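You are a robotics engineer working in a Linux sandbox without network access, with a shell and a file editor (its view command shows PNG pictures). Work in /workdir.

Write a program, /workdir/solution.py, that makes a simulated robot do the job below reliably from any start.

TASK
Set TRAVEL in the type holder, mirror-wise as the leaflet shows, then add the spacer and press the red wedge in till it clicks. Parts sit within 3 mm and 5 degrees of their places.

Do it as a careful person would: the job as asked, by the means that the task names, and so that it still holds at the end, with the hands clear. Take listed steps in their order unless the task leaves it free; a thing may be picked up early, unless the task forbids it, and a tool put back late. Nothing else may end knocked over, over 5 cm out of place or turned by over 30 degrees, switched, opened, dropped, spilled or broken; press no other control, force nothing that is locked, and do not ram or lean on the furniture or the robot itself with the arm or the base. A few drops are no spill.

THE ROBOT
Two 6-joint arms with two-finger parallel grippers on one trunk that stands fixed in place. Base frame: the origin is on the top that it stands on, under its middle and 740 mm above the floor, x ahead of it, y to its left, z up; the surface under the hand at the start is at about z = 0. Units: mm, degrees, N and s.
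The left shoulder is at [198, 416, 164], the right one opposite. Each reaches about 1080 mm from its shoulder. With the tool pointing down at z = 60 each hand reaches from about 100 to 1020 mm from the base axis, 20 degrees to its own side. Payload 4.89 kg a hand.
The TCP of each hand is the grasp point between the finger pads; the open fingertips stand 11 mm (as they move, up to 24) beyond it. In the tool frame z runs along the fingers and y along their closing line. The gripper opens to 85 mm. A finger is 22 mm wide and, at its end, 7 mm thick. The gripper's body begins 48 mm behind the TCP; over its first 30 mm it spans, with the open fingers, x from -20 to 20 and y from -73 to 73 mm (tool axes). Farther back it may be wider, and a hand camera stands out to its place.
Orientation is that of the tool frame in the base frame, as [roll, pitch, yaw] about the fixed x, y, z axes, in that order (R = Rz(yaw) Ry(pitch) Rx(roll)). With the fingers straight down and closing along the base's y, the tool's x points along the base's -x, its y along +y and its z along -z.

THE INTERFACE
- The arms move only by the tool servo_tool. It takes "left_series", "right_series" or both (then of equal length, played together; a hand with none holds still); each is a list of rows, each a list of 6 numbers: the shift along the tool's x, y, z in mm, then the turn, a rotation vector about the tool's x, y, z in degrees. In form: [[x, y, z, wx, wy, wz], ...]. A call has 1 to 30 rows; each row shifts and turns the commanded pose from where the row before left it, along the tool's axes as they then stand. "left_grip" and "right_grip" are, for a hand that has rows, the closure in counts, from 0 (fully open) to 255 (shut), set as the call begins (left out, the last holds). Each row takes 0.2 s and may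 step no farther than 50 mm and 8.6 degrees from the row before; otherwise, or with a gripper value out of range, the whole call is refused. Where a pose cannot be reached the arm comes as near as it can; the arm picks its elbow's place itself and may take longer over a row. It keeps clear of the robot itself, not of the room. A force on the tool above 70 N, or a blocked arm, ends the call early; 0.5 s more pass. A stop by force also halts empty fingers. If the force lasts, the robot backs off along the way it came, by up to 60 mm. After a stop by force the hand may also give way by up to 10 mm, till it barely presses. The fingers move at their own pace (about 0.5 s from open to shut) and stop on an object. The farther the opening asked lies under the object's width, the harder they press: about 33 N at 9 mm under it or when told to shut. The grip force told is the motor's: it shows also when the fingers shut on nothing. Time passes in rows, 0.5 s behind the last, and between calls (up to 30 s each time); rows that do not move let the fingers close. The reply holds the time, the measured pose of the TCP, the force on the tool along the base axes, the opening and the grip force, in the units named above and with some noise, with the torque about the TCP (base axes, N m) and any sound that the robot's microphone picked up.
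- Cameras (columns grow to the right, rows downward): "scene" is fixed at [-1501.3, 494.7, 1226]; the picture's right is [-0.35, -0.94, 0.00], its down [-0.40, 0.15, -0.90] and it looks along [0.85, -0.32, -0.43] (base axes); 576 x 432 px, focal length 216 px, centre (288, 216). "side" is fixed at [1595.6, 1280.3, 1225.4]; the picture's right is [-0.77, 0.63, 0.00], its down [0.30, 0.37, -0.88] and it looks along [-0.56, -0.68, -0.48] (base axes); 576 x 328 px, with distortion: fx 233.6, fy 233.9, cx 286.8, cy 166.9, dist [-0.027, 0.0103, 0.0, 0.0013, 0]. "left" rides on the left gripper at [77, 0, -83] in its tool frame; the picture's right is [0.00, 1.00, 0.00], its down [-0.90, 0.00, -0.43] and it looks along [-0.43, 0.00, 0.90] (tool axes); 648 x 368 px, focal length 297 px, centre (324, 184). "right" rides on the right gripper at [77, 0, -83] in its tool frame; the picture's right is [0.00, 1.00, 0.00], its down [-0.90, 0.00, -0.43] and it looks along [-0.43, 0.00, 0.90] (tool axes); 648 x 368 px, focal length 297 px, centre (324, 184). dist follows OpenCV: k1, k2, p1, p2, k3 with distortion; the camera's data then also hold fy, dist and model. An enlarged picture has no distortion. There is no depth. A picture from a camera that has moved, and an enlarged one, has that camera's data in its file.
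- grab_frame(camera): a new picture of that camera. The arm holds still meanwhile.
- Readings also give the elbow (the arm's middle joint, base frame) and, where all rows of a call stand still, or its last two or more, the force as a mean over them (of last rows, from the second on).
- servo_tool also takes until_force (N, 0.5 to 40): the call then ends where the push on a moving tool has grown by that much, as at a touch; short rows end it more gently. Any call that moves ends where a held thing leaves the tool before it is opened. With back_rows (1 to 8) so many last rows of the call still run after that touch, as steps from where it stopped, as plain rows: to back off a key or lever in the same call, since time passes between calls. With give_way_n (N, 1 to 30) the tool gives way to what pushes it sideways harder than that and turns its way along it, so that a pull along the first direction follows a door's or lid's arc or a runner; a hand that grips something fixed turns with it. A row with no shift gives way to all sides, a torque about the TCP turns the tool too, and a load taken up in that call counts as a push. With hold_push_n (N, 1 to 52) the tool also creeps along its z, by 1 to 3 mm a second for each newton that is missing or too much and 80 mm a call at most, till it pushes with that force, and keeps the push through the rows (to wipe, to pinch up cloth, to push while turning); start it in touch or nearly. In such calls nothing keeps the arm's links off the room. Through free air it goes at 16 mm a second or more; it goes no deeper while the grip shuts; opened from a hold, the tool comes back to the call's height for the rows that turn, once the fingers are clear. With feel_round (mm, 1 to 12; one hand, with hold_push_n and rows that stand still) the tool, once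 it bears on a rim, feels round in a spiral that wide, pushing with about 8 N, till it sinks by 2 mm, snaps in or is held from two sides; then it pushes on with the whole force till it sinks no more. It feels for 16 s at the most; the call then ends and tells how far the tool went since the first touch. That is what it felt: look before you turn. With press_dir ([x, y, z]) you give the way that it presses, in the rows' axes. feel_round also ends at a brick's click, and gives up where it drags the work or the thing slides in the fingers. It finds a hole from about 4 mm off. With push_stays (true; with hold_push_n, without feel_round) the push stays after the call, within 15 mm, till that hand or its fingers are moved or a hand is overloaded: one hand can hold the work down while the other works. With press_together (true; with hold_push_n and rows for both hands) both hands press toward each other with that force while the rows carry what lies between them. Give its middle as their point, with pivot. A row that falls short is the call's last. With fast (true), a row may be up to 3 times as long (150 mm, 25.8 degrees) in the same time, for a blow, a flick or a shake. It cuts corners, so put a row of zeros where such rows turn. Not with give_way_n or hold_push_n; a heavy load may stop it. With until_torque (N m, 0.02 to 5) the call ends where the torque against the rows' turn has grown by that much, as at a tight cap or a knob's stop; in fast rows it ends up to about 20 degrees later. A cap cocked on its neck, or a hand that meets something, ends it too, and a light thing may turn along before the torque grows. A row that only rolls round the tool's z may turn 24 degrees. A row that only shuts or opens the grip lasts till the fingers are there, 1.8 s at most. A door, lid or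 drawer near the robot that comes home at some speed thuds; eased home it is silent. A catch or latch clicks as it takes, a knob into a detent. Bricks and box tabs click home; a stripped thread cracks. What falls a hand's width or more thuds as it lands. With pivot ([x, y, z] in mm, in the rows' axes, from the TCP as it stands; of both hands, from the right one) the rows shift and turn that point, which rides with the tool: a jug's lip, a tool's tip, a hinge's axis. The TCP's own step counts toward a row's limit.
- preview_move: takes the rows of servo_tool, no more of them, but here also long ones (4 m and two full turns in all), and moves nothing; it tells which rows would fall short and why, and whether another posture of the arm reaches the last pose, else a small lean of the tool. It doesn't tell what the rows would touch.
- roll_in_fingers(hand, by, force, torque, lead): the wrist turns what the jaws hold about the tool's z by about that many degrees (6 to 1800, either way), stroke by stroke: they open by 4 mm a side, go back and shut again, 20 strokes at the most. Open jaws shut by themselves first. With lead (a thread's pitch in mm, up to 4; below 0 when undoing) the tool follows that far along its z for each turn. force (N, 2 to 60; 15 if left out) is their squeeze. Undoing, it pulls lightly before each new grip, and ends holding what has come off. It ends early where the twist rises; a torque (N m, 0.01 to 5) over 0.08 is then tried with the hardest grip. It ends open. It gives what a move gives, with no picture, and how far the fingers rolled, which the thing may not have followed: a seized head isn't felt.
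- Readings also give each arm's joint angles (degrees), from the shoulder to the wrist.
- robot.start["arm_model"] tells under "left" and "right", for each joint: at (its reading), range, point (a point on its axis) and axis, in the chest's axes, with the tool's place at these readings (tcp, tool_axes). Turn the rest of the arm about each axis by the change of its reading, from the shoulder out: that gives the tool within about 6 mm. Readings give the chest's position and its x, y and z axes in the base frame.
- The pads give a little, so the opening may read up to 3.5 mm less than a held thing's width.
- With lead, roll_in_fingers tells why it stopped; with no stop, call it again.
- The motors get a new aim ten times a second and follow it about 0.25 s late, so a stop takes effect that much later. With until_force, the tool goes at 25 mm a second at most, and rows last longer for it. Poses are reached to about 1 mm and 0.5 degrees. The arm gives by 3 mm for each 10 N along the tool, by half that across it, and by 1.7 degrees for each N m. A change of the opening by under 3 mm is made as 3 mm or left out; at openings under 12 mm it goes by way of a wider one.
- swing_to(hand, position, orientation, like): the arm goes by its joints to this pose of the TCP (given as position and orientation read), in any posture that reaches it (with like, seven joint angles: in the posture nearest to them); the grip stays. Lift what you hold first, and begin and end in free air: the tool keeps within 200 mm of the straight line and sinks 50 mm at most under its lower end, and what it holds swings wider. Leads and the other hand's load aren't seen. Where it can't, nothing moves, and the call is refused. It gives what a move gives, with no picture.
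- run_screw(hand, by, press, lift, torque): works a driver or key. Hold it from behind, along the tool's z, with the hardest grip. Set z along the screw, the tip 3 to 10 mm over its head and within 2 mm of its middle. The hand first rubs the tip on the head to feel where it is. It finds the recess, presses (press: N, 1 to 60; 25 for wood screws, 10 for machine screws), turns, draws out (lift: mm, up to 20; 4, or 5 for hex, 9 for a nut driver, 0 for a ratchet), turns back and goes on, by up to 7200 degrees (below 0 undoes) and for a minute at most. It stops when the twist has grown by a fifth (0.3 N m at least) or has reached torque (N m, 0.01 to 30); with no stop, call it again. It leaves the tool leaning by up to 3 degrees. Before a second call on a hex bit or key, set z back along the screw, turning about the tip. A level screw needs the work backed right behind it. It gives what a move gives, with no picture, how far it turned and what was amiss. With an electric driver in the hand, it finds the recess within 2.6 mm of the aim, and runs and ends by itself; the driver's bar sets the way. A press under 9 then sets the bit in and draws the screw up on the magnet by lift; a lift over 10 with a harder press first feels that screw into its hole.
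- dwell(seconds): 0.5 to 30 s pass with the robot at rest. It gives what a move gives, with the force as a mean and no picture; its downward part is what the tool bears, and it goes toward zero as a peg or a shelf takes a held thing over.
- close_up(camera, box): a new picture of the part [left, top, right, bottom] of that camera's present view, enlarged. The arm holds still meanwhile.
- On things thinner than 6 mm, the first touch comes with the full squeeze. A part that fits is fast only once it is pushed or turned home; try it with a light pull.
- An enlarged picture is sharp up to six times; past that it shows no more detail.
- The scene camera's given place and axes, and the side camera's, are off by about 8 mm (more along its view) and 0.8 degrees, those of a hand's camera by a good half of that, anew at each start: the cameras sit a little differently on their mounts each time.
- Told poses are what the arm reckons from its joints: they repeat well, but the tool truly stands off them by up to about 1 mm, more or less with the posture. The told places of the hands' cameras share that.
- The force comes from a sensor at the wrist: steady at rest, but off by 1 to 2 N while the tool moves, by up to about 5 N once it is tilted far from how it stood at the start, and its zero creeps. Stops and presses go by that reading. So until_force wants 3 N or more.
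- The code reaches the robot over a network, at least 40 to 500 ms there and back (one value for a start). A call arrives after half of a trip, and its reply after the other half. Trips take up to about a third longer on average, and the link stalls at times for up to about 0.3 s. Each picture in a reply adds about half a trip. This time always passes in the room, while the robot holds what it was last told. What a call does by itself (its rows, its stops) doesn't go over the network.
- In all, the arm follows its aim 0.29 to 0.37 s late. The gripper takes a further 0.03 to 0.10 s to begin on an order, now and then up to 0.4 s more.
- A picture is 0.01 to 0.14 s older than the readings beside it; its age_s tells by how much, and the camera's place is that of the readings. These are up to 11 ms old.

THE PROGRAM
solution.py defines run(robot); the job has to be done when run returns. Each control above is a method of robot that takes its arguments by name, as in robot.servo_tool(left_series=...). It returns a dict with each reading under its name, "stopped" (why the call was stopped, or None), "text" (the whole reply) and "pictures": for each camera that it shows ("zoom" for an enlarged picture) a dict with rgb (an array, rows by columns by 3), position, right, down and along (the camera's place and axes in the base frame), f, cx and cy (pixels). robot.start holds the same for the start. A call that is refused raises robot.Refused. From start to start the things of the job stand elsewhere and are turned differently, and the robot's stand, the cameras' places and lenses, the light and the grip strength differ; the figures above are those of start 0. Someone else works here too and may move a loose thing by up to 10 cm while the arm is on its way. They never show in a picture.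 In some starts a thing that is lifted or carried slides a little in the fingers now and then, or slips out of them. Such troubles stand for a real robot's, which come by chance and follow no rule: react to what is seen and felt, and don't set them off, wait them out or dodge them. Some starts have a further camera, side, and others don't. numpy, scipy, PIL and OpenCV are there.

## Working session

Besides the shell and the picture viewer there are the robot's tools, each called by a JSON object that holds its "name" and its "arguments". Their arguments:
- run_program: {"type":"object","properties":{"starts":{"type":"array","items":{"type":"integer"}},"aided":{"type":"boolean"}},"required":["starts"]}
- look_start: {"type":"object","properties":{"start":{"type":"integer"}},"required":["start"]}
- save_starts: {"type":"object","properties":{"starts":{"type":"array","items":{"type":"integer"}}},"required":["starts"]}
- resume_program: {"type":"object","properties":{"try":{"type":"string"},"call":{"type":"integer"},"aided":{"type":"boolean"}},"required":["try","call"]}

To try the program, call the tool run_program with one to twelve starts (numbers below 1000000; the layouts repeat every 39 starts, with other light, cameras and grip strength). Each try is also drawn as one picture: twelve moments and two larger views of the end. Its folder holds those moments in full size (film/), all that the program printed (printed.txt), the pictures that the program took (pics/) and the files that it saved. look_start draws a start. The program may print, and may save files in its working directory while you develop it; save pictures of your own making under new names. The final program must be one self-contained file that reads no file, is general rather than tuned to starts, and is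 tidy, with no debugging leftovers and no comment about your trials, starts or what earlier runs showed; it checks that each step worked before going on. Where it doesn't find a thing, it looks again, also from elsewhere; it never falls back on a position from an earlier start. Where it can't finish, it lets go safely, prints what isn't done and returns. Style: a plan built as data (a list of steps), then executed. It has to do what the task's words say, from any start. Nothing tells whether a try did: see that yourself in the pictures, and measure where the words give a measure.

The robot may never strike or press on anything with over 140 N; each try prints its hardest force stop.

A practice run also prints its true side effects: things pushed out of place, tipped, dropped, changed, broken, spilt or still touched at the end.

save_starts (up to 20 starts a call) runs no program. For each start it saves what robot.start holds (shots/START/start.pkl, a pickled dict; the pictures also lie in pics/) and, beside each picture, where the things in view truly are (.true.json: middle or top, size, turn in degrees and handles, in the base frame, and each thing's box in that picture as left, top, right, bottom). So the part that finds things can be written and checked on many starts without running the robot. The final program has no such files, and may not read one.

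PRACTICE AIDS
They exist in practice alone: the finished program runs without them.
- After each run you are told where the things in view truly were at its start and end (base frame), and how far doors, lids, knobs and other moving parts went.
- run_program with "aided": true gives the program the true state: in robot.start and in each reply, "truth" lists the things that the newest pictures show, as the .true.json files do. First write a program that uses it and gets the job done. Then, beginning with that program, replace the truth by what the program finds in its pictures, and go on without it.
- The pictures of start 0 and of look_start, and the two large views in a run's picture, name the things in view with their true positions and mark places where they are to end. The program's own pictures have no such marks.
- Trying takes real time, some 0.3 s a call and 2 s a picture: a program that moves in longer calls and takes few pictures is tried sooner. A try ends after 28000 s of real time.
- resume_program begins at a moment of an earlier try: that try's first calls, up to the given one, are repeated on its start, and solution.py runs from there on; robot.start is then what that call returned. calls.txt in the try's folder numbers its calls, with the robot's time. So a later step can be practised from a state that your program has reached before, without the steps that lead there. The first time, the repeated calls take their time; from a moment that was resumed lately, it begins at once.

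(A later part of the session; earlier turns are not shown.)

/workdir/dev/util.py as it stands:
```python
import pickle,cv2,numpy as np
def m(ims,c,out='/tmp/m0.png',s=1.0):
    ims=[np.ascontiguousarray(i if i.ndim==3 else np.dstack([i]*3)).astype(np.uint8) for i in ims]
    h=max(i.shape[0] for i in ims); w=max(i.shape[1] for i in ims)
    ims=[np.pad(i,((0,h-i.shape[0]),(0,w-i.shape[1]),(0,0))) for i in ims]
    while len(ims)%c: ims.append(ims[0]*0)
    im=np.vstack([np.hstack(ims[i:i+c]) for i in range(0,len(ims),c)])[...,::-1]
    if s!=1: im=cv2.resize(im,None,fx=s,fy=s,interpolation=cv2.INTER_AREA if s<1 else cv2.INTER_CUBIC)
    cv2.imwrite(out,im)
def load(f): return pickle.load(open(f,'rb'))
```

{"name": "run_program", "arguments": {"starts": [35,10,1,24,19,27,23,32], "aided": true}}

```text
start 35: the program ran to its end; ended at 148 s after 101 calls; force stops 0; side effects: none; picture: runs/025_start35/film.png
truly, at the start (base frame, mm): brass letter t type middle [447.0, 371.0, 17.0], turned -118.0 degrees; brass letter r type middle [426.0, 239.0, 17.0], turned 62.0 degrees; brass letter a type middle [523.0, 330.0, 17.0], turned 62.0 degrees; brass letter v type middle [428.0, 334.0, 17.0], turned -118.0 degrees; brass letter e type middle [504.0, 293.0, 17.0], turned -118.0 degrees; brass letter l type middle [485.0, 351.0, 17.0], turned -28.0 degrees; foil stamp leaflet middle [541.0, 20.0, 133.0], turned -136.0 degrees; brass letter n type middle [466.0, 314.0, 17.0], turned -118.0 degrees; type case middle [456.0, 295.0, 6.0], turned -118.0 degrees; brass letter w type middle [408.0, 297.0, 17.0], turned 62.0 degrees; brass letter p type middle [446.0, 276.0, 17.0], turned -118.0 degrees
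truly, at the end (base frame, mm): brass letter t type middle [447.0, 371.0, 17.0], turned -118.0 degrees; brass letter r type middle [426.0, 239.0, 17.0], turned 62.0 degrees; brass letter a type middle [523.0, 330.0, 17.0], turned 62.0 degrees; brass letter v type middle [428.0, 334.0, 17.0], turned -118.0 degrees; brass letter e type middle [504.0, 293.0, 17.0], turned -118.0 degrees; brass letter l type middle [485.0, 351.0, 17.0], turned -28.0 degrees; steel spacer middle [162.0, 106.0, 10.0], turned 10.0 degrees; red locking wedge middle [-85.0, 25.0, 4.0], turned 95.0 degrees; wooden thumb middle [-74.0, -123.0, 44.0], turned -135.0 degrees; medium wooden finger middle [-109.0, -158.0, 50.0], turned -135.0 degrees; short wooden finger middle [-141.0, -191.0, 42.0], turned -135.0 degrees; long wooden finger middle [-174.0, -223.0, 56.0], turned -135.0 degrees; finger block middle [-141.0, -191.0, 10.0], turned -135.0 degrees; medium wooden finger middle [-206.0, -256.0, 50.0], turned -135.0 degrees; passport cover middle [103.0, -124.0, 5.0], turned -139.0 degrees; wooden palm middle [-66.0, -306.0, 57.0], turned -135.0 degrees
set the T: the arm cannot get there
set the T: the arm cannot get there
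set the T: the arm cannot get there
set the T: the arm cannot get there
set the T: the arm cannot get there
set the T: the arm cannot get there
set the T: the arm cannot get there
set the T: the arm cannot get there
set the T: the arm cannot get there
set the T: the arm cannot get there
set the T: the arm cannot get there
set the T: the arm cannot get there
set the T: the arm cannot get there
set the T: the arm cannot get there
Not done: set the T; set the R; set the A; set the V; set the E; set the L; set the spacer; check the word and the spacer; set the wedge; press the wedge in till it clicks; check the locked holder
48 pics 147s swing 5

start 10: the program ran to its end; ended at 529 s after 248 calls; force stops 0; side effects: none; picture: runs/025_start10/film.png
truly, at the start (base frame, mm): brass letter t type middle [373.0, 462.0, 17.0], turned -144.0 degrees; brass letter a type middle [423.0, 392.0, 17.0], turned 36.0 degrees; brass letter v type middle [339.0, 437.0, 17.0], turned -144.0 degrees; brass letter e type middle [389.0, 368.0, 17.0], turned -144.0 degrees; brass letter l type middle [398.0, 427.0, 17.0], turned -54.0 degrees; foil stamp leaflet middle [479.0, 73.0, 133.0], turned -153.0 degrees
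truly, at the end (base frame, mm): brass letter t type middle [219.0, 120.0, 38.0], turned -135.0 degrees; brass letter r type middle [230.0, 131.0, 38.0], turned -135.0 degrees; brass letter a type middle [242.0, 143.0, 38.0], turned -135.0 degrees; brass letter v type middle [254.0, 154.0, 38.0], turned -135.0 degrees; brass letter e type middle [264.0, 165.0, 38.0], turned -135.0 degrees; brass letter l type middle [275.0, 176.0, 38.0], turned -135.0 degrees; steel spacer middle [284.0, 185.0, 36.0], turned 45.0 degrees; red locking wedge middle [294.0, 195.0, 37.0], turned -135.0 degrees; brass letter k type middle [321.0, 319.0, 17.0], turned -54.0 degrees; brass letter f type middle [355.0, 343.0, 17.0], turned -144.0 degrees; brass letter p type middle [330.0, 378.0, 17.0], turned -144.0 degrees; type case middle [347.0, 390.0, 6.0], turned -144.0 degrees; brass letter n type middle [364.0, 403.0, 17.0], turned -144.0 degrees; foil stamp leaflet middle [479.0, 73.0, 133.0], turned -153.0 degrees; passport cover middle [103.0, -124.0, 5.0], turned -139.0 degrees
TRAVEL is set and the wedge has clicked in.
76 pics 462s swing 5

start 1: the program ran to its end; ended at 2345 s after 965 calls; force stops 0; side effects: none; picture: runs/025_start1/film.png
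truly, at the start (base frame, mm): brass letter t type middle [357.0, 439.0, 17.0], turned -106.0 degrees; brass letter r type middle [364.0, 306.0, 17.0], turned 74.0 degrees; brass letter a type middle [440.0, 415.0, 17.0], turned 74.0 degrees; brass letter v type middle [346.0, 399.0, 17.0], turned -106.0 degrees; brass letter e type middle [428.0, 375.0, 17.0], turned -106.0 degrees; brass letter l type middle [398.0, 427.0, 17.0], turned -16.0 degrees; brass letter n type middle [387.0, 387.0, 17.0], turned -106.0 degrees; type case middle [381.0, 367.0, 6.0], turned -106.0 degrees; brass letter f type middle [417.0, 335.0, 17.0], turned -106.0 degrees; brass letter p type middle [375.0, 347.0, 17.0], turned -106.0 degrees; brass letter w type middle [334.0, 358.0, 17.0], turned 74.0 degrees; brass letter k type middle [405.0, 294.0, 17.0], turned -16.0 degrees; brass letter y type middle [323.0, 318.0, 17.0], turned -106.0 degrees
truly, at the end (base frame, mm): brass letter e type middle [264.0, 165.0, 38.0], turned -135.0 degrees
set the spacer: stopped in row 6 (left hand): the held thing left the tool; the commanded pose is now the measured one
set the spacer: it stopped 10 mm above the bottom of the channel
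set the spacer: not in place: L
set the L: not found: L
set the L: not found: L
set the L: not found: L
set the L: not found: L
set the L: not found: L
set the L: not found: L
set the L: not found: L
set the L: not found: L
set the L: not found: L
set the L: not found: L
set the L: not found: L
set the L: not found: L
set the L: not found: L
Not done: set the L; set the spacer; check the word and the spacer; set the wedge; press the wedge in till it clicks; check the locked holder
586 pics 2131s swing 5

start 24: the program ran to its end; ended at 854 s after 360 calls; force stops 0; side effects: none; picture: runs/025_start24/film.png
truly, at the start (base frame, mm): brass letter r type middle [214.0, 588.0, 17.0], turned 98.0 degrees; brass letter a type middle [239.0, 718.0, 17.0], turned 98.0 degrees; brass letter e type middle [245.0, 677.0, 17.0], turned -82.0 degrees; red locking wedge middle [163.0, 127.0, 4.0], turned -81.0 degrees; foil order slip middle [435.0, 130.0, 0.0], turned -96.0 degrees; wooden palm middle [320.0, -113.0, 57.0], turned -90.0 degrees; passport cover middle [310.0, 135.0, 5.0], turned -94.0 degrees; palm block middle [320.0, -118.0, 15.0], turned -90.0 degrees; wooden thumb middle [185.0, 11.0, 44.0], turned -90.0 degrees; medium wooden finger middle [185.0, -39.0, 50.0], turned -90.0 degrees; short wooden finger middle [185.0, -85.0, 42.0], turned -90.0 degrees; long wooden finger middle [185.0, -131.0, 56.0], turned -90.0 degrees; finger block middle [185.0, -85.0, 10.0], turned -90.0 degrees; medium wooden finger middle [185.0, -177.0, 50.0], turned -90.0 degrees; brass letter f type middle [251.0, 635.0, 17.0], turned -82.0 degrees
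truly, at the end (base frame, mm): brass letter t type middle [220.0, 390.0, 38.0], turned -90.0 degrees; brass letter r type middle [120.0, 291.0, 12.0], turned -60.0 degrees; brass letter a type middle [239.0, 718.0, 17.0], turned 98.0 degrees; brass letter v type middle [160.0, 665.0, 17.0], turned -82.0 degrees; brass letter e type middle [245.0, 677.0, 17.0], turned -82.0 degrees; brass letter l type middle [197.0, 712.0, 17.0], turned 8.0 degrees; steel spacer middle [326.0, 224.0, 10.0], turned -60.0 degrees; red locking wedge middle [163.0, 127.0, 4.0], turned -81.0 degrees; passport cover middle [310.0, 135.0, 5.0], turned -94.0 degrees; wooden thumb middle [185.0, 11.0, 44.0], turned -90.0 degrees; medium wooden finger middle [185.0, -39.0, 50.0], turned -90.0 degrees; brass letter y type middle [171.0, 582.0, 17.0], turned -82.0 degrees; brass letter k type middle [257.0, 594.0, 17.0], turned 8.0 degrees; foil order slip middle [435.0, 130.0, 0.0], turned -96.0 degrees; brass letter w type middle [166.0, 623.0, 17.0], turned 98.0 degrees; short wooden finger middle [185.0, -85.0, 42.0], turned -90.0 degrees
set the T: it is no longer where it was
set the R: stopped in row 6 (right hand): the held thing left the tool; the commanded pose is now the measured one
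set the R: stopped in row 6 (right hand): the held thing left the tool; the commanded pose is now the measured one
set the R: it did not stay as it was put
set the R: the arm fell short of its aim
set the R: it is no longer where it was
set the R: it is no longer where it was
set the R: the arm cannot get there
set the R: it did not stay as it was put
set the R: it is no longer where it was
Not done: set the R; set the A; set the V; set the E; set the L; set the spacer; check the word and the spacer; set the wedge; press the wedge in till it clicks; check the locked holder
152 pics 705s swing 180

start 19: the program ran to its end; ended at 2345 s after 1009 calls; force stops 0; side effects: none; picture: runs/025_start19/film.png
truly, at the start (base frame, mm): brass letter t type middle [262.0, 736.0, 17.0], turned -71.0 degrees; brass letter r type middle [344.0, 631.0, 17.0], turned 109.0 degrees; brass letter a type middle [344.0, 764.0, 17.0], turned 109.0 degrees; brass letter v type middle [276.0, 696.0, 17.0], turned -71.0 degrees; brass letter e type middle [357.0, 724.0, 17.0], turned -71.0 degrees; brass letter l type middle [303.0, 750.0, 17.0], turned 19.0 degrees; red locking wedge middle [367.0, 221.0, 4.0], turned -59.0 degrees; wooden palm middle [370.0, -113.0, 57.0], turned -90.0 degrees; brass letter n type middle [317.0, 710.0, 17.0], turned -71.0 degrees; passport cover middle [360.0, 135.0, 5.0], turned -94.0 degrees; palm block middle [370.0, -118.0, 15.0], turned -90.0 degrees; type case middle [323.0, 690.0, 6.0], turned -71.0 degrees; foil order slip middle [485.0, 130.0, 0.0], turned -96.0 degrees; brass letter w type middle [290.0, 656.0, 17.0], turned 109.0 degrees; brass letter p type middle [330.0, 670.0, 17.0], turned -71.0 degrees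; brass letter f type middle [371.0, 684.0, 17.0], turned -71.0 degrees
truly, at the end (base frame, mm): brass letter t type middle [270.0, 390.0, 38.0], turned -90.0 degrees; brass letter r type middle [270.0, 406.0, 38.0], turned -90.0 degrees; brass letter a type middle [270.0, 422.0, 38.0], turned -90.0 degrees; brass letter v type middle [270.0, 438.0, 38.0], turned -90.0 degrees; brass letter e type middle [270.0, 454.0, 38.0], turned -90.0 degrees; brass letter l type middle [270.0, 468.0, 38.0], turned -90.0 degrees; steel spacer middle [270.0, 481.0, 36.0], turned -90.0 degrees; red locking wedge middle [270.0, 496.0, 37.0], turned -90.0 degrees; brass letter n type middle [317.0, 710.0, 17.0], turned -71.0 degrees; brass letter p type middle [330.0, 670.0, 17.0], turned -71.0 degrees; wooden palm middle [370.0, -113.0, 57.0], turned -90.0 degrees; brass letter f type middle [371.0, 684.0, 17.0], turned -71.0 degrees; brass letter w type middle [290.0, 656.0, 17.0], turned 109.0 degrees; brass letter k type middle [385.0, 644.0, 17.0], turned 19.0 degrees; brass letter y type middle [303.0, 617.0, 17.0], turned -71.0 degrees; type case middle [323.0, 690.0, 6.0], turned -71.0 degrees
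set the T: the fingers are 4.4 mm apart: the part is not squarely between them
set the spacer: stopped in row 21 (right hand): the held thing left the tool; the commanded pose is now the measured one
check the locked holder: not in place: spacer
set the spacer: not found: spacer
set the spacer: not found: spacer
set the spacer: not found: spacer
set the spacer: not found: spacer
set the spacer: not found: spacer
set the spacer: not found: spacer
set the spacer: not found: spacer
set the spacer: not found: spacer
set the spacer: not found: spacer
set the spacer: not found: spacer
Not done: set the spacer; check the locked holder
549 pics 1998s swing 180

start 27: the program ran to its end; ended at 2201 s after 946 calls; force stops 0; side effects: none; picture: runs/025_start27/film.png
truly, at the start (base frame, mm): brass letter a type middle [244.0, 767.0, 17.0], turned 91.0 degrees; brass letter e type middle [245.0, 725.0, 17.0], turned -89.0 degrees; wooden palm middle [370.0, -113.0, 57.0], turned -90.0 degrees; foil order slip middle [485.0, 130.0, 0.0], turned -96.0 degrees; palm block middle [370.0, -118.0, 15.0], turned -90.0 degrees; passport cover middle [360.0, 135.0, 5.0], turned -94.0 degrees; medium wooden finger middle [235.0, -39.0, 50.0], turned -90.0 degrees; wooden thumb middle [235.0, 11.0, 44.0], turned -90.0 degrees; brass letter f type middle [246.0, 683.0, 17.0], turned -89.0 degrees; short wooden finger middle [235.0, -85.0, 42.0], turned -90.0 degrees; long wooden finger middle [235.0, -131.0, 56.0], turned -90.0 degrees; type case middle [202.0, 703.0, 6.0], turned -89.0 degrees; brass letter k type middle [247.0, 641.0, 17.0], turned 1.0 degrees; finger block middle [235.0, -85.0, 10.0], turned -90.0 degrees; medium wooden finger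 middle [235.0, -177.0, 50.0], turned -90.0 degrees; brass letter w type middle [160.0, 681.0, 17.0], turned 91.0 degrees
truly, at the end (base frame, mm): brass letter t type middle [270.0, 390.0, 38.0], turned -90.0 degrees; brass letter v type middle [159.0, 723.0, 17.0], turned -89.0 degrees; steel spacer middle [209.0, 382.0, 10.0], turned -103.0 degrees; red locking wedge middle [328.0, 459.0, 4.0], turned -173.0 degrees; foil stamp leaflet middle [325.0, 685.0, 46.0], turned -82.0 degrees; wooden palm middle [370.0, -113.0, 57.0], turned -90.0 degrees; medium wooden finger middle [235.0, -177.0, 50.0], turned -90.0 degrees; marble plinth middle [275.0, -320.0, 66.0], turned -90.0 degrees; type case middle [202.0, 703.0, 6.0], turned -89.0 degrees; long wooden finger middle [235.0, -131.0, 56.0], turned -90.0 degrees; brass letter w type middle [160.0, 681.0, 17.0], turned 91.0 degrees; brass letter y type middle [161.0, 639.0, 17.0], turned -89.0 degrees; palm block middle [370.0, -118.0, 15.0], turned -90.0 degrees; short wooden finger middle [235.0, -85.0, 42.0], turned -90.0 degrees
set the T: the holder does not show clearly enough
set the T: the fingers are 4.2 mm apart: the part is not squarely between them
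set the R: it is no longer where it was
set the R: not found: R
set the R: not found: R
set the R: not found: R
set the R: not found: R
set the R: not found: R
set the R: not found: R
set the R: not found: R
set the R: not found: R
set the R: not found: R
set the R: not found: R
set the R: not found: R
set the R: not found: R
set the R: not found: R
Not done: set the R; set the A; set the V; set the E; set the L; set the spacer; check the word and the spacer; set the wedge; press the wedge in till it clicks; check the locked holder
634 pics 2116s swing 180

start 23: the program ran to its end; ended at 1261 s after 579 calls; force stops 0; side effects: none; picture: runs/025_start23/film.png
truly, at the start (base frame, mm): brass letter r type middle [184.0, 546.0, 17.0], turned 92.0 degrees; brass letter a type middle [223.0, 674.0, 17.0], turned 92.0 degrees; brass letter e type middle [224.0, 632.0, 17.0], turned -88.0 degrees; red locking wedge middle [114.0, 246.0, 4.0], turned 8.0 degrees; foil order slip middle [485.0, 80.0, 0.0], turned -96.0 degrees; passport cover middle [360.0, 85.0, 5.0], turned -94.0 degrees; wooden palm middle [370.0, -163.0, 57.0], turned -90.0 degrees; wooden thumb middle [235.0, -39.0, 44.0], turned -90.0 degrees; brass letter f type middle [225.0, 590.0, 17.0], turned -88.0 degrees; medium wooden finger middle [235.0, -89.0, 50.0], turned -90.0 degrees; palm block middle [370.0, -168.0, 15.0], turned -90.0 degrees; type case middle [182.0, 609.0, 6.0], turned -88.0 degrees; brass letter k type middle [227.0, 548.0, 17.0], turned 2.0 degrees; short wooden finger middle [235.0, -135.0, 42.0], turned -90.0 degrees; long wooden finger middle [235.0, -181.0, 56.0], turned -90.0 degrees; finger block middle [235.0, -135.0, 10.0], turned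 -90.0 degrees
truly, at the end (base frame, mm): brass letter t type middle [270.0, 340.0, 38.0], turned -90.0 degrees; brass letter r type middle [270.0, 356.0, 38.0], turned -90.0 degrees; brass letter a type middle [270.0, 372.0, 38.0], turned -90.0 degrees; brass letter v type middle [270.0, 388.0, 38.0], turned -90.0 degrees; brass letter e type middle [270.0, 404.0, 38.0], turned -90.0 degrees; brass letter l type middle [270.0, 418.0, 38.0], turned -90.0 degrees; steel spacer middle [270.0, 431.0, 36.0], turned 90.0 degrees; red locking wedge middle [270.0, 446.0, 37.0], turned -90.0 degrees; brass letter k type middle [227.0, 548.0, 17.0], turned 2.0 degrees; brass letter f type middle [225.0, 590.0, 17.0], turned -88.0 degrees; brass letter y type middle [141.0, 545.0, 17.0], turned -88.0 degrees; brass letter p type middle [182.0, 588.0, 17.0], turned -88.0 degrees; brass letter w type middle [139.0, 587.0, 17.0], turned 92.0 degrees; foil stamp leaflet middle [557.0, 425.0, 133.0], turned -88.0 degrees; type case middle [182.0, 609.0, 6.0], turned -88.0 degrees; brass letter n type middle [181.0, 630.0, 17.0], turned -88.0 degrees
set the R: stopped in row 6 (left hand): the held thing left the tool; the commanded pose is now the measured one
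set the R: it did not stay as it was put
set the R: it is no longer where it was
set the E: stopped in row 13 (right hand): the held thing left the tool; the commanded pose is now the measured one
set the E: stopped in row 5 (right hand): the held thing left the tool; the commanded pose is now the measured one
set the E: stopped in row 10 (right hand): the held thing left the tool; the commanded pose is now the measured one
set the L: stopped in row 12 (right hand): the held thing left the tool; the commanded pose is now the measured one
set the L: it did not stay as it was put
set the spacer: stopped in row 21 (right hand): the held thing left the tool; the commanded pose is now the measured one
TRAVEL is set and the wedge has clicked in.
190 pics 1003s swing 180

start 32: the program ran to its end; ended at 599 s after 260 calls; force stops 0; side effects: none; picture: runs/025_start32/film.png
truly, at the start (base frame, mm): brass letter t type middle [313.0, 637.0, 17.0], turned -69.0 degrees; brass letter r type middle [399.0, 536.0, 17.0], turned 111.0 degrees; brass letter a type middle [393.0, 669.0, 17.0], turned 111.0 degrees; brass letter v type middle [328.0, 598.0, 17.0], turned -69.0 degrees; brass letter e type middle [408.0, 629.0, 17.0], turned -69.0 degrees; brass letter l type middle [353.0, 653.0, 17.0], turned 21.0 degrees; steel spacer middle [375.0, 273.0, 10.0], turned 73.0 degrees; red locking wedge middle [213.0, 352.0, 4.0], turned -85.0 degrees; brass letter y type middle [359.0, 520.0, 17.0], turned -69.0 degrees; brass letter w type middle [343.0, 559.0, 17.0], turned 111.0 degrees; brass letter p type middle [383.0, 575.0, 17.0], turned -69.0 degrees; brass letter n type middle [368.0, 614.0, 17.0], turned -69.0 degrees; brass letter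 k type middle [439.0, 551.0, 17.0], turned 21.0 degrees; brass letter f type middle [423.0, 590.0, 17.0], turned -69.0 degrees; type case middle [376.0, 594.0, 6.0], turned -69.0 degrees; passport cover middle [410.0, 35.0, 5.0], turned -94.0 degrees
truly, at the end (base frame, mm): brass letter t type middle [320.0, 290.0, 38.0], turned -90.0 degrees; brass letter r type middle [320.0, 306.0, 38.0], turned -90.0 degrees; brass letter a type middle [320.0, 322.0, 38.0], turned -90.0 degrees; brass letter v type middle [320.0, 338.0, 38.0], turned -90.0 degrees; brass letter e type middle [320.0, 354.0, 38.0], turned -90.0 degrees; brass letter l type middle [320.0, 368.0, 38.0], turned -90.0 degrees; steel spacer middle [320.0, 381.0, 36.0], turned -90.0 degrees; red locking wedge middle [320.0, 396.0, 37.0], turned -90.0 degrees; passport cover middle [410.0, 35.0, 5.0], turned -94.0 degrees; foil stamp leaflet middle [612.0, 341.0, 133.0], turned -88.0 degrees; brass letter y type middle [359.0, 520.0, 17.0], turned -69.0 degrees; brass letter w type middle [343.0, 559.0, 17.0], turned 111.0 degrees; foil order slip middle [535.0, 30.0, 0.0], turned -96.0 degrees; brass letter k type middle [439.0, 551.0, 17.0], turned 21.0 degrees; wooden thumb middle [285.0, -89.0, 44.0], turned -90.0 degrees; brass letter p type middle [383.0, 575.0, 17.0], turned -69.0 degrees
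TRAVEL is set and the wedge has clicked in.
84 pics 485s swing 180
```

```bash
cd /workdir && cat dev/lg.sh dev/env.py dev/show.py; grep -n "TROUBLE\|STEP\|next_move" runs/025_start35/log.txt | head -20; 
```

```text
#!/bin/bash
# compact log: dev/lg.sh RUN from to
sed -n "$2,$3p" /workdir/runs/$1/log.txt | grep -v "    pic \|  resight" | sed -e 's/stopped in row \([0-9]*\) ([a-z]* hand): /STOP /; s/; the commanded.*//; s/the force on the tool changed.*/touch/; s/ miss \[[^]]*\]//; s/open None //; s/{} //; s/until_force/uf/; s/  */ /g; s/\[ /[/g; s/\. / /g; s/\.\]/]/g' | cut -c1-190
import pickle,glob,time,sys,os
sys.path.insert(0,'/workdir/dev')
from util import m, load
for f in sorted(glob.glob('/workdir/src/*.py')): exec(compile(open(f).read(),f,'exec'))
np.set_printoptions(suppress=True,linewidth=170,precision=2)
def draw(pic,edges,at,im=None,col=(255,255,0)):
    im=pic.rgb.copy() if im is None else im
    sh,px,n=pic.edge_view(edges,at)
    for p in px: cv2.circle(im,tuple((p*8).round().astype(int)),7,col,-1,cv2.LINE_AA,3)
    return im
def yaw_of(T): return np.degrees(np.arctan2(T[1,0],T[0,0]))
def g1(start):
    d=load(sorted(glob.glob('/workdir/runs/*_start%d/g1.pkl'%start))[-1])
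    d['pics']=[(e['tag'],Picture(e['data'],d['correction'],e['tool'],e['opening'])) for e in d['log']]
    return d
G1=[1,24,3,10,23,27,13,19,35,7]
def trace(run):
    d=load(glob.glob('/workdir/runs/%s/trace.pkl'%run)[-1])
    class L:
        def __getitem__(s,k):
            e=d['pics'][k]; data=dict(e['data']); data['rgb']=cv2.imdecode(data['png'],1); return Picture(data,e['correction'],e['tool'],e['opening'])
        def __len__(s): return len(d['pics'])
    d['P']=L(); return d
def E(pos,eul): return pose(Rotation.from_euler('xyz',eul,degrees=True).as_matrix(),pos)
PS=make_parts(); PN={p.name:p for p in PS}

def reach_margin(side,tool): return Room([],0,np.full(CELLS.shape[:2],-300.),dict(left=180,right=180)).margins(side,tool,hand_points(25)).reach
exec(open('/workdir/dev/env.py').read())
d=trace(sys.argv[1]); ks=[int(k) for k in sys.argv[2:]]
m([cv2.putText(d['P'][k].rgb.copy(),str(k),(5,25),0,.8,(255,255,0),2) for k in ks],2 if len(ks)<5 else 3,s=1 if len(ks)<5 else .75)
1:   0.3 STEP find the holder call 0
97:  34.9 STEP find the parts call 24
156: 118.2 STEP set the T call 71
158: 119.7    next_move  -> [left,[446.9 370.9   5.2][   0.     0.  -118.4],G([-4.   0.  37.2][180.   0. 180.] w17 c0),None]
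162: 124.0 TROUBLE set the T the arm cannot get there
163: 124.0 STEP recover call 73
166: 124.4 STEP set the T call 74
168: 124.5    next_move  -> [left,[446.9 370.9   5.2][   0.     0.  -118.4],G([-4.   0.  37.2][180.   0. 180.] w17 c0),None]
171: 125.3 TROUBLE set the T the arm cannot get there
172: 125.3 STEP recover call 75
175: 125.8 STEP set the T call 76
177: 125.9    next_move  -> [left,[446.9 370.9   5.2][   0.     0.  -118.4],G([-4.   0.  37.2][180.   0.   0.] w17 c0),None]
180: 126.9 TROUBLE set the T the arm cannot get there
181: 126.9 STEP recover call 77
184: 127.4 STEP set the T call 78
186: 127.5    next_move  -> [left,[446.9 370.9   5.2][   0.     0.  -118.4],G([-4.   0.  37.2][180.   0.   0.] w17 c0),None]
189: 128.6 TROUBLE set the T the arm cannot get there
190: 128.6 STEP recover call 79
193: 129.2 STEP set the T call 80
195: 129.3    next_move  -> [left,[446.9 370.9   5.2][   0.     0.  -118.4],G([-7.3  0.  38.1][180.  10. 180.] w17 c10),None]
```

```bash
cd /workdir && grep -n "TROUBLE\|STEP\|next_move" runs/025_start27/log.txt | cut -c1-260 | head -20; echo;  grep -n "TROUBLE\|STEP\|next_move" runs/025_start24/log.txt | cut -c1-260 | head -70
```

```text
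1:   0.3 STEP find the holder call 0
113:  41.0 STEP find the parts call 24
154: 107.0 STEP set the T call 56
156: 108.6    next_move  -> [left,[158.6 764.8   5.1][  0.    0.  -88.4],G([ 0.   5.5 31.4][180.  15.  90.] w15 c15),[170.  230.    0.1][  0.   0. 150.]]
179: 133.9 STEP set the T call 70
181: 134.0    next_move  -> [right,[169.9 230.3  -0. ][  0.    0.  149.9],G([-4.   0.  37.2][180.   0. 180.] w17 c0),None]
241: 198.7 TROUBLE set the T the holder does not show clearly enough
242: 198.7 STEP recover call 107
245: 199.6 STEP set the T call 108
247: 199.6    next_move  -> [right,[169.9 230.3  -0. ][  0.    0.  149.9],G([-4.   0.  37.2][180.   0. 180.] w17 c0),None]
295: 239.6 TROUBLE set the T the fingers are 4.2 mm apart: the part is not squarely between them
296: 239.6 STEP recover call 127
301: 242.4 STEP set the T call 129
321: 273.9    next_move  -> [right,[211.3 311.9   0. ][  0.   0. 152.],G([-4.   0.  37.2][180.   0. 180.] w17 c0),None]
349: 319.2 STEP set the R call 161
351: 320.8    next_move  -> [left,[204.1 640.    5.1][ 0.   0.  91.4],G([ 0.   0.  32.2][180.   0.  90.] w16 c0),[380. 340.   0.][0. 0. 0.]]
361: 335.7 TROUBLE set the R it is no longer where it was
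362: 335.7 STEP recover call 166
365: 336.6 STEP set the R call 167
435: 440.8 TROUBLE set the R not found: R

1:   0.4 STEP find the holder call 0
112:  32.5 STEP find the parts call 23
155: 108.3 STEP set the T call 57
157: 110.0    next_move  -> [left,[154.4 706.3   5.3][  0.   0. -82.],G([ 0.   0.  32.2][180.   0.  90.] w15 c0),[320.  340.    0.4][  0.   0. 150.]]
181: 141.4 STEP set the T call 72
183: 141.4    next_move  -> [right,[320.1 339.8   0.4][  0.    0.  150.1],G([ 0.4  0.  38.4][180. -20. 180.] w17 c20),None]
244: 175.3 TROUBLE set the T it is no longer where it was
245: 175.3 STEP recover call 90
248: 176.1 STEP set the T call 91
267: 202.0    next_move  -> [right,[254.4 316.3   0. ][  0.    0.  140.7],G([-1.6  0.  38.1][180. -10. 180.] w17 c10),None]
294: 241.7 STEP set the R call 121
296: 243.3    next_move  -> [left,[214.3 587.7   5.4][ 0.   0.  97.9],G([ 0.  -5.5 31.5][180. -15.  90.] w16 c15),[100.  210.    0.2][0. 0. 0.]]
321: 280.7 STEP set the R call 137
323: 280.7    next_move  -> [right,[ 99.9 209.6   0.2][0.  0.  0.1],G([-1.1  0.  38. ][180. -10. 180.] w17 c10),None]
336: 301.8 TROUBLE set the R stopped in row 6 (right hand): the held thing left the tool; the commanded pose is now the measured one
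337: 301.8 STEP recover call 146
342: 304.5 STEP set the R call 148
362: 332.8    next_move  -> [right,[108.1 209.9   8.3][179.7 -90.    0. ],G([17.5  0.  28.5][180.  45.   0.] w17 c45),[ 50.  280.    0.2][  0.   0. -30.]]
372: 343.1 TROUBLE set the R stopped in row 6 (right hand): the held thing left the tool; the commanded pose is now the measured one
373: 343.1 STEP recover call 168
378: 345.2 STEP set the R call 170
397: 375.9    next_move  -> [right,[134.  200.7   8.5][-81.6  90.    0. ],G([-21.2   0.   11. ][-0. 90.  0.] w17 c0),[109.  280.    8.4][-0. 90.  0.]]
419: 399.2 STEP set the R call 196
421: 399.4    next_move  -> [right,[105.8 280.9   8.3][-1.3 90.   0. ],G([-17.5   0.   35.5][180. -45.   0.] w17 c63),[120.  280.    0.2][   0.    0. -150.]]
445: 422.0 TROUBLE set the R it did not stay as it was put
446: 422.0 STEP recover call 210
449: 422.7 STEP set the R call 211
468: 446.5    next_move  -> [right,[ 93.1 266.1   8.6][-29.6  90.    0. ],G([-17.5   0.   35.5][180.  45. 180.] w17 c63),[120.  280.    0.2][  0.   0. 120.]]
477: 454.6 TROUBLE set the R the arm fell short of its aim
478: 454.6 STEP recover call 229
481: 455.3 STEP set the R call 230
483: 461.7    next_move  -> [right,[ 93.4 266.1   8.6][-30.1  90.    0. ],G([-21.2   0.   11. ][180. -90.   0.] w17 c0),[109.  280.    8.4][-0. 90.  0.]]
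491: 468.2 TROUBLE set the R it is no longer where it was
492: 468.2 STEP recover call 233
495: 469.0 STEP set the R call 234
514: 494.6    next_move  -> [right,[ 93.  266.1   8.3][-29.7  90.    0. ],G([-21.2   0.   11. ][180. -90.   0.] w17 c0),[109.  280.    8.4][-0. 90.  0.]]
522: 503.5 TROUBLE set the R it is no longer where it was
523: 503.5 STEP recover call 250
526: 504.2 STEP set the R call 251
546: 532.4    next_move  -> [right,[ 93.1 266.2   8.5][-29.6  90.    0. ],G([-17.5   0.   35.5][180.  45. 180.] w17 c63),[120.  290.    0.2][  0.   0. 120.]]
549: 537.3 TROUBLE set the R the arm cannot get there
550: 537.3 STEP recover call 266
553: 538.0 STEP set the R call 267
555: 547.5    next_move  -> [right,[ 93.1 266.2   8.5][-29.6  90.    0. ],G([-21.2   0.   11. ][-0. 90.  0.] w17 c0),[109.  220.    8.4][-0. 90.  0.]]
577: 563.7 STEP set the R call 280
579: 564.0    next_move  -> [left,[108.2 220.6   8.2][-0.2 90.   0. ],G([-17.5   0.   28.5][180.  45. 180.] w17 c45),[120.  220.    0.2][ 0.  0. 30.]]
604: 589.2 TROUBLE set the R it did not stay as it was put
605: 589.2 STEP recover call 295
608: 590.2 STEP set the R call 296
629: 621.1    next_move  -> [left,[120.1 219.2  23.7][180.    0.   29.3],G([-17.5   0.   -6.5][  0. -45. 180.] w17 c45),[110.5 214.5   8.4][-30.  90.   0.]]
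652: 644.4 STEP set the R call 325
654: 644.9    next_move  -> [right,[110.1 214.1   8.5][-29.9  90.    0. ],G([-19.3   0.   32.5][180. -60.   0.] w17 c77),[120.  220.    0.2][  0.   0. 180.]]
665: 660.7 TROUBLE set the R it is no longer where it was
666: 660.7 STEP recover call 331
669: 661.6 STEP set the R call 332
689: 683.6    next_move  -> [right,[108.9 214.5   8.3][-150.6  -90.     0. ],G([17.5  0.  28.5][180.  45.   0.] w17 c45),[120.  290.    0.2][  0.   0. -60.]]
711: 703.9 STEP take the hands clear call 359
```

```bash
cd /workdir && dev/lg.sh 025_start35 140 172; echo; dev/lg.sh 025_start27 181 295 | grep -v "send" ; dev/lg.sh 025_start27 286 301; dev/lg.sh 025_start27 349 435 | grep -v send
```

```text
 97.3 hints pic30 wedge -> []
 99.6 send left 10 open 85.0 -> [150.3 190.2 399.3][179.7 -25.6 160.3] F [-0.1 0.5 -0.8] w 85.2 
 101.0 hints pic40 wedge -> [[-85.1 25.27 4.22]]
 101.7 inspect wedge [-85.1 25.27 4.22]
 105.5 send left 26 open 85.0 -> [-40.5 103.9 176.4][180 12.2 59.9] F [-0.4 0.7 -0.1] w 85.2 
 108.8 send left 16 open 85.0 -> [-111.6 70.6 191.9][-180 0.3 119.7] F [-0.3 0 -0.3] w 85.2 
 111.2 send left 8 open 85.0 -> [-110.4 40.2 97.2][-179.8 12 150.2] F [0 0.7 0.5] w 85.2 
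 116.9 confirms pic43 wedge Fit([-86 36.2 2.4][-0 -77.1 95.3] 0.85 167) True 
 118.2 STEP set the T call 71
 118.2 advance T
 119.7 next_move -> [left,[446.9 370.9 5.2][0 0 -118.4],G([-4 0 37.2][180 0 180] w17 c0),None]
 119.7 pick T [446.9 370.9 5.2][0 0 -118.4] G([-4 0 37.2][180 0 180] w17 c0)
 123.0 send left 30 open 25.0 -> [-110.7 40.4 295.9][-179.9 12 150 ] F [0 -0.7 0.2] w 25.2 
 123.9 send left 30 open 25.0 -> [-110.7 40.1 295.4][180 12 150] F [-0.1 -0.6 0.3] w 25.2 
 124.0 TROUBLE set the T the arm cannot get there
 124.0 STEP recover call 73
 124.0 recover 
 124.4 send left 1 -> [-110.7 40.1 295.5][180 12 150] F [0 -0.8 0.1] w 25.2 
 124.4 STEP set the T call 74
 124.4 advance T
 124.5 next_move -> [left,[446.9 370.9 5.2][0 0 -118.4],G([-4 0 37.2][180 0 180] w17 c0),None]
 124.5 pick T [446.9 370.9 5.2][0 0 -118.4] G([-4 0 37.2][180 0 180] w17 c0)
 125.3 send left 30 open 25.0 -> [-110.7 40.2 295.4][180 12 150] F [-0.1 -0.5 0.2] w 25.2 
 125.3 TROUBLE set the T the arm cannot get there
 125.3 STEP recover call 75

 134.0 next_move -> [right,[169.9 230.3 -0 ][0 0 149.9],G([-4 0 37.2][180 0 180] w17 c0),None]
 150.2 rim_in pic39 [269.9 440.2 37.1][0 0 -90] -> Fit([269.4 442.5 38.9][-0.1 -0 -90.2] 0.53 10)
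 154.6 rim_in pic41 [269.9 440.2 37.1][0 0 -90] -> Fit([271.9 442.4 39.3][-0.1 0 -90.3] 0.68 54)
 158.8 rim_in pic43 [269.9 440.2 37.1][0 0 -90] -> Fit([272.9 440.3 37.1][0.8 -1 -90.7] 0.72 66)
 163.4 rim_in pic45 [269.9 440.2 37.1][0 0 -90] -> Fit([270.3 438.4 38.4][0 -0 -90.2] 0.52 6)
 173.0 rim_in pic47 [269.9 440.2 37.1][0 0 -90] -> Fit([268.3 442.4 38.9][-0.1 0 -90.3] 0.52 6)
 176.9 rim_in pic49 [269.9 440.2 37.1][0 0 -90] -> Fit([269.6 442.7 39 ][-0.1 -0 -90.3] 0.53 10)
 181.5 rim_in pic51 [269.9 440.2 37.1][0 0 -90] -> Fit([271.8 442.5 39.6][-0.1 -0.1 -90.3] 0.68 56)
 185.4 rim_in pic53 [269.9 440.2 37.1][0 0 -90] -> Fit([272 441.5 39.4][0.3 0.4 -90.4] 0.76 78)
 185.4 fit_camera [[pic53,[[347.62 330.94]
 [365.18 66.4 ]
 [271.78 65.48]
 [286.92 330.76]]]] [269.9 440.2 37.1][0 0 -90] 0.50 [0 0 0 0 0 0] -> [270 440.3 37 ][0 0 -90.1]
 188.6 rim_in pic55 [270 440.3 37 ][0 0 -90.1] -> Fit([270.6 440.3 34 ][1 -1.3 -90.6] 0.70 62)
 192.5 rim_in pic57 [270 440.3 37 ][0 0 -90.1] -> Fit([269.7 431.3 36.2][-0.1 -0.1 -90.1] 0.66 48)
 198.6 rim_in pic59 [270 440.3 37 ][0 0 -90.1] -> Fit([268.9 441.7 36.6][-0.1 0 -90.2] 0.99 148)
 198.7 fit_camera [[pic53,[[347.62 330.94]
 [365.18 66.4 ]
 [271.78 65.48]
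 [286.92 330.76]]],[pic59,[[460.38 54.9 ]
 [145.36 235.17]
 [186.75 307.73]
 [501.89 127.14]]]] [269.9 440.2 37.1][0 0 -90] 0.50 [1.2 -1.52 1.28 0.27 0.24 -0.08] -> [269.8 441.1 37.1][0 0 -90.2]
 198.7 TROUBLE set the T the holder does not show clearly enough
 198.7 STEP recover call 107
 198.7 recover 
 199.6 STEP set the T call 108
 199.6 advance T
 199.6 next_move -> [right,[169.9 230.3 -0 ][0 0 149.9],G([-4 0 37.2][180 0 180] w17 c0),None]
 208.7 rim_in pic61 [269.8 441.1 37.1][0 0 -90.2] -> Fit([270.3 440.5 36.3][-0.2 -0 -90.2] 0.99 148)
 208.7 fit_camera [[pic61,[[101.41 233.35]
 [560.17 234.91]
 [576.47 136.29]
 [85.62 134.68]]]] [269.8 441.1 37.1][0 0 -90.2] 0.50 [1.86 -0.84 1.31 0.21 0.1 -0.05] -> [269.8 441.1 37 ][0 0 -90.2]
 213.3 rim_in pic63 [269.8 441.1 37 ][0 0 -90.2] -> Fit([270.9 441.2 37.9][-0.1 -0.4 -90.2] 1.00 152)
 213.3 fit_camera [[pic61,[[101.41 233.35]
 [560.17 234.91]
 [576.47 136.29]
 [85.62 134.68]]],[pic63,[[268.6 323.36]
 [427.14 89.79]
 [362.69 51.2 ]
 [211.28 296.15]]]] [269.8 441.1 37.1][0 0 -90.2] 0.50 [1.22 -0.19 0.85 0.17 0.09 -0.01] -> [270.1 440.9 37 ][0 0 -90.1]
 218.3 rim_in pic65 [270.1 440.9 37 ][0 0 -90.1] -> Fit([270.3 441 37 ][0.1 -0.3 -90.1] 0.72 68)
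 224.2 rim_in pic67 [270.1 440.9 37 ][0 0 -90.1] -> Fit([270.5 441.1 37 ][0 0.1 -90.2] 0.99 148)
 224.2 fit_camera [[pic61,[[101.41 233.35]
 [560.17 234.91]
 [576.47 136.29]
 [85.62 134.68]]],[pic63,[[268.6 323.36]
 [427.14 89.79]
 [362.69 51.2 ]
 [211.28 296.15]]],[pic67,[[458.86 60.6 ]
 [142.96 241.07]
 [184.6 313.65]
 [500.17 133.11]]]] [269.8 441.1 37.1][0 0 -90.2] 0.50 [0.11 -0.72 0.72 0.1 0.45 -0.09] -> [270.3 441 37 ][0 0 -90.2]
 225.6 pick T [169.9 230.3 -0 ][0 0 149.9] G([-4 0 37.2][180 0 180] w17 c0)
 234.8 confirms pic68 T Fit([170.3 231.1 -0.1][0 0 149.8] 1.00 120) leg 0.80 True 
 239.6 TROUBLE set the T the fingers are 4.2 mm apart: the part is not squarely between them
 225.6 pick T [169.9 230.3 -0 ][0 0 149.9] G([-4 0 37.2][180 0 180] w17 c0)
 233.0 send right 30 open 25.0 -> [172.6 228.7 87.2][180 0 -30.3] F [0.9 0.2 0.5] w 24.7 
 233.9 send right 1 open 25.0 -> [172.5 228.8 87.3][-179.9 0.1 -30.3] F [0.4 -0.3 0.5] w 24.7 
 234.8 confirms pic68 T Fit([170.3 231.1 -0.1][0 0 149.8] 1.00 120) leg 0.80 True 
 236.3 send right 3 -> [174 228.7 67.3][180 0 -30.3] F [0.4 -0.3 0.9] w 24.7 
 238.3 send right 7 {'uf': 5} -> [174.1 229.1 36.9][180 0 -30.3] F [0.9 -0.2 1.1] w 24.7 
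 239.6 send right 1 open 5.0 -> [174.1 229.2 37 ][180 0.1 -29.8] F [1 0.1 1.1] w 4.2 
 239.6 TROUBLE set the T the fingers are 4.2 mm apart: the part is not squarely between them
 239.6 STEP recover call 127
 239.6 recover 
 239.6 lose T [174.1 229.2 37 ] [170.31 231.09 -0.1 ]
 240.7 send right 1 open 24.0 -> [174.2 229.2 37 ][180 0.1 -29.8] F [1 -0.1 0.8] w 23.9 
 242.4 send right 5 -> [174 228.6 110.2][-179.9 0.1 -29.8] F [0.4 -0.5 0.2] w 23.9 
 242.4 STEP set the T call 129
 319.2 STEP set the R call 161
 319.2 advance R
 320.8 next_move -> [left,[204.1 640 5.1][0 0 91.4],G([0 0 32.2][180 0 90] w16 c0),[380 340 0][0 0 0]]
 328.8 pick R [204.1 640 5.1][0 0 91.4] G([0 0 32.2][180 0 90] w16 c0)
 335.7 confirms pic82 R Fit([203.7 640.5 5 ][0 0 89.8] 0.46 -9) leg 0.00 False 
 335.7 lose R [204.11 640.01 5.1 ]
 335.7 TROUBLE set the R it is no longer where it was
 335.7 STEP recover call 166
 335.7 recover 
 336.6 STEP set the R call 167
 336.6 advance R
 336.6 find [R] [[204.11 640.01 10.02]]
 342.8 hints pic83 R -> [[206.04 640.88 12.87]]
 344.1 inspect R [206.04 640.88 12.87]
 359.6 confirms pic87 R Fit([197.2 639.5 29.2][-180 0 -100.1] 0.23 -129) leg 0.00 False 
 359.6 confirms pic89 R Fit([197.2 639.5 29.2][-180 0 -100.1] 0.23 -129) leg 0.00 False 
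 359.6 confirms pic91 R Fit([197.2 639.5 29.2][-180 0 -100.1] 0.23 -129) leg 0.00 False 
 363.3 hints pic92 R -> []
 374.8 hints pic94 R -> []
 383.5 hints pic97 R -> []
 391.0 hints pic100 R -> []
 399.3 hints pic103 R -> []
 406.0 hints pic107 R -> []
 415.6 hints pic110 R -> []
 422.7 hints pic113 R -> []
 428.9 hints pic116 R -> []
 437.0 hints pic117 R -> []
 440.8 TROUBLE set the R not found: R
```

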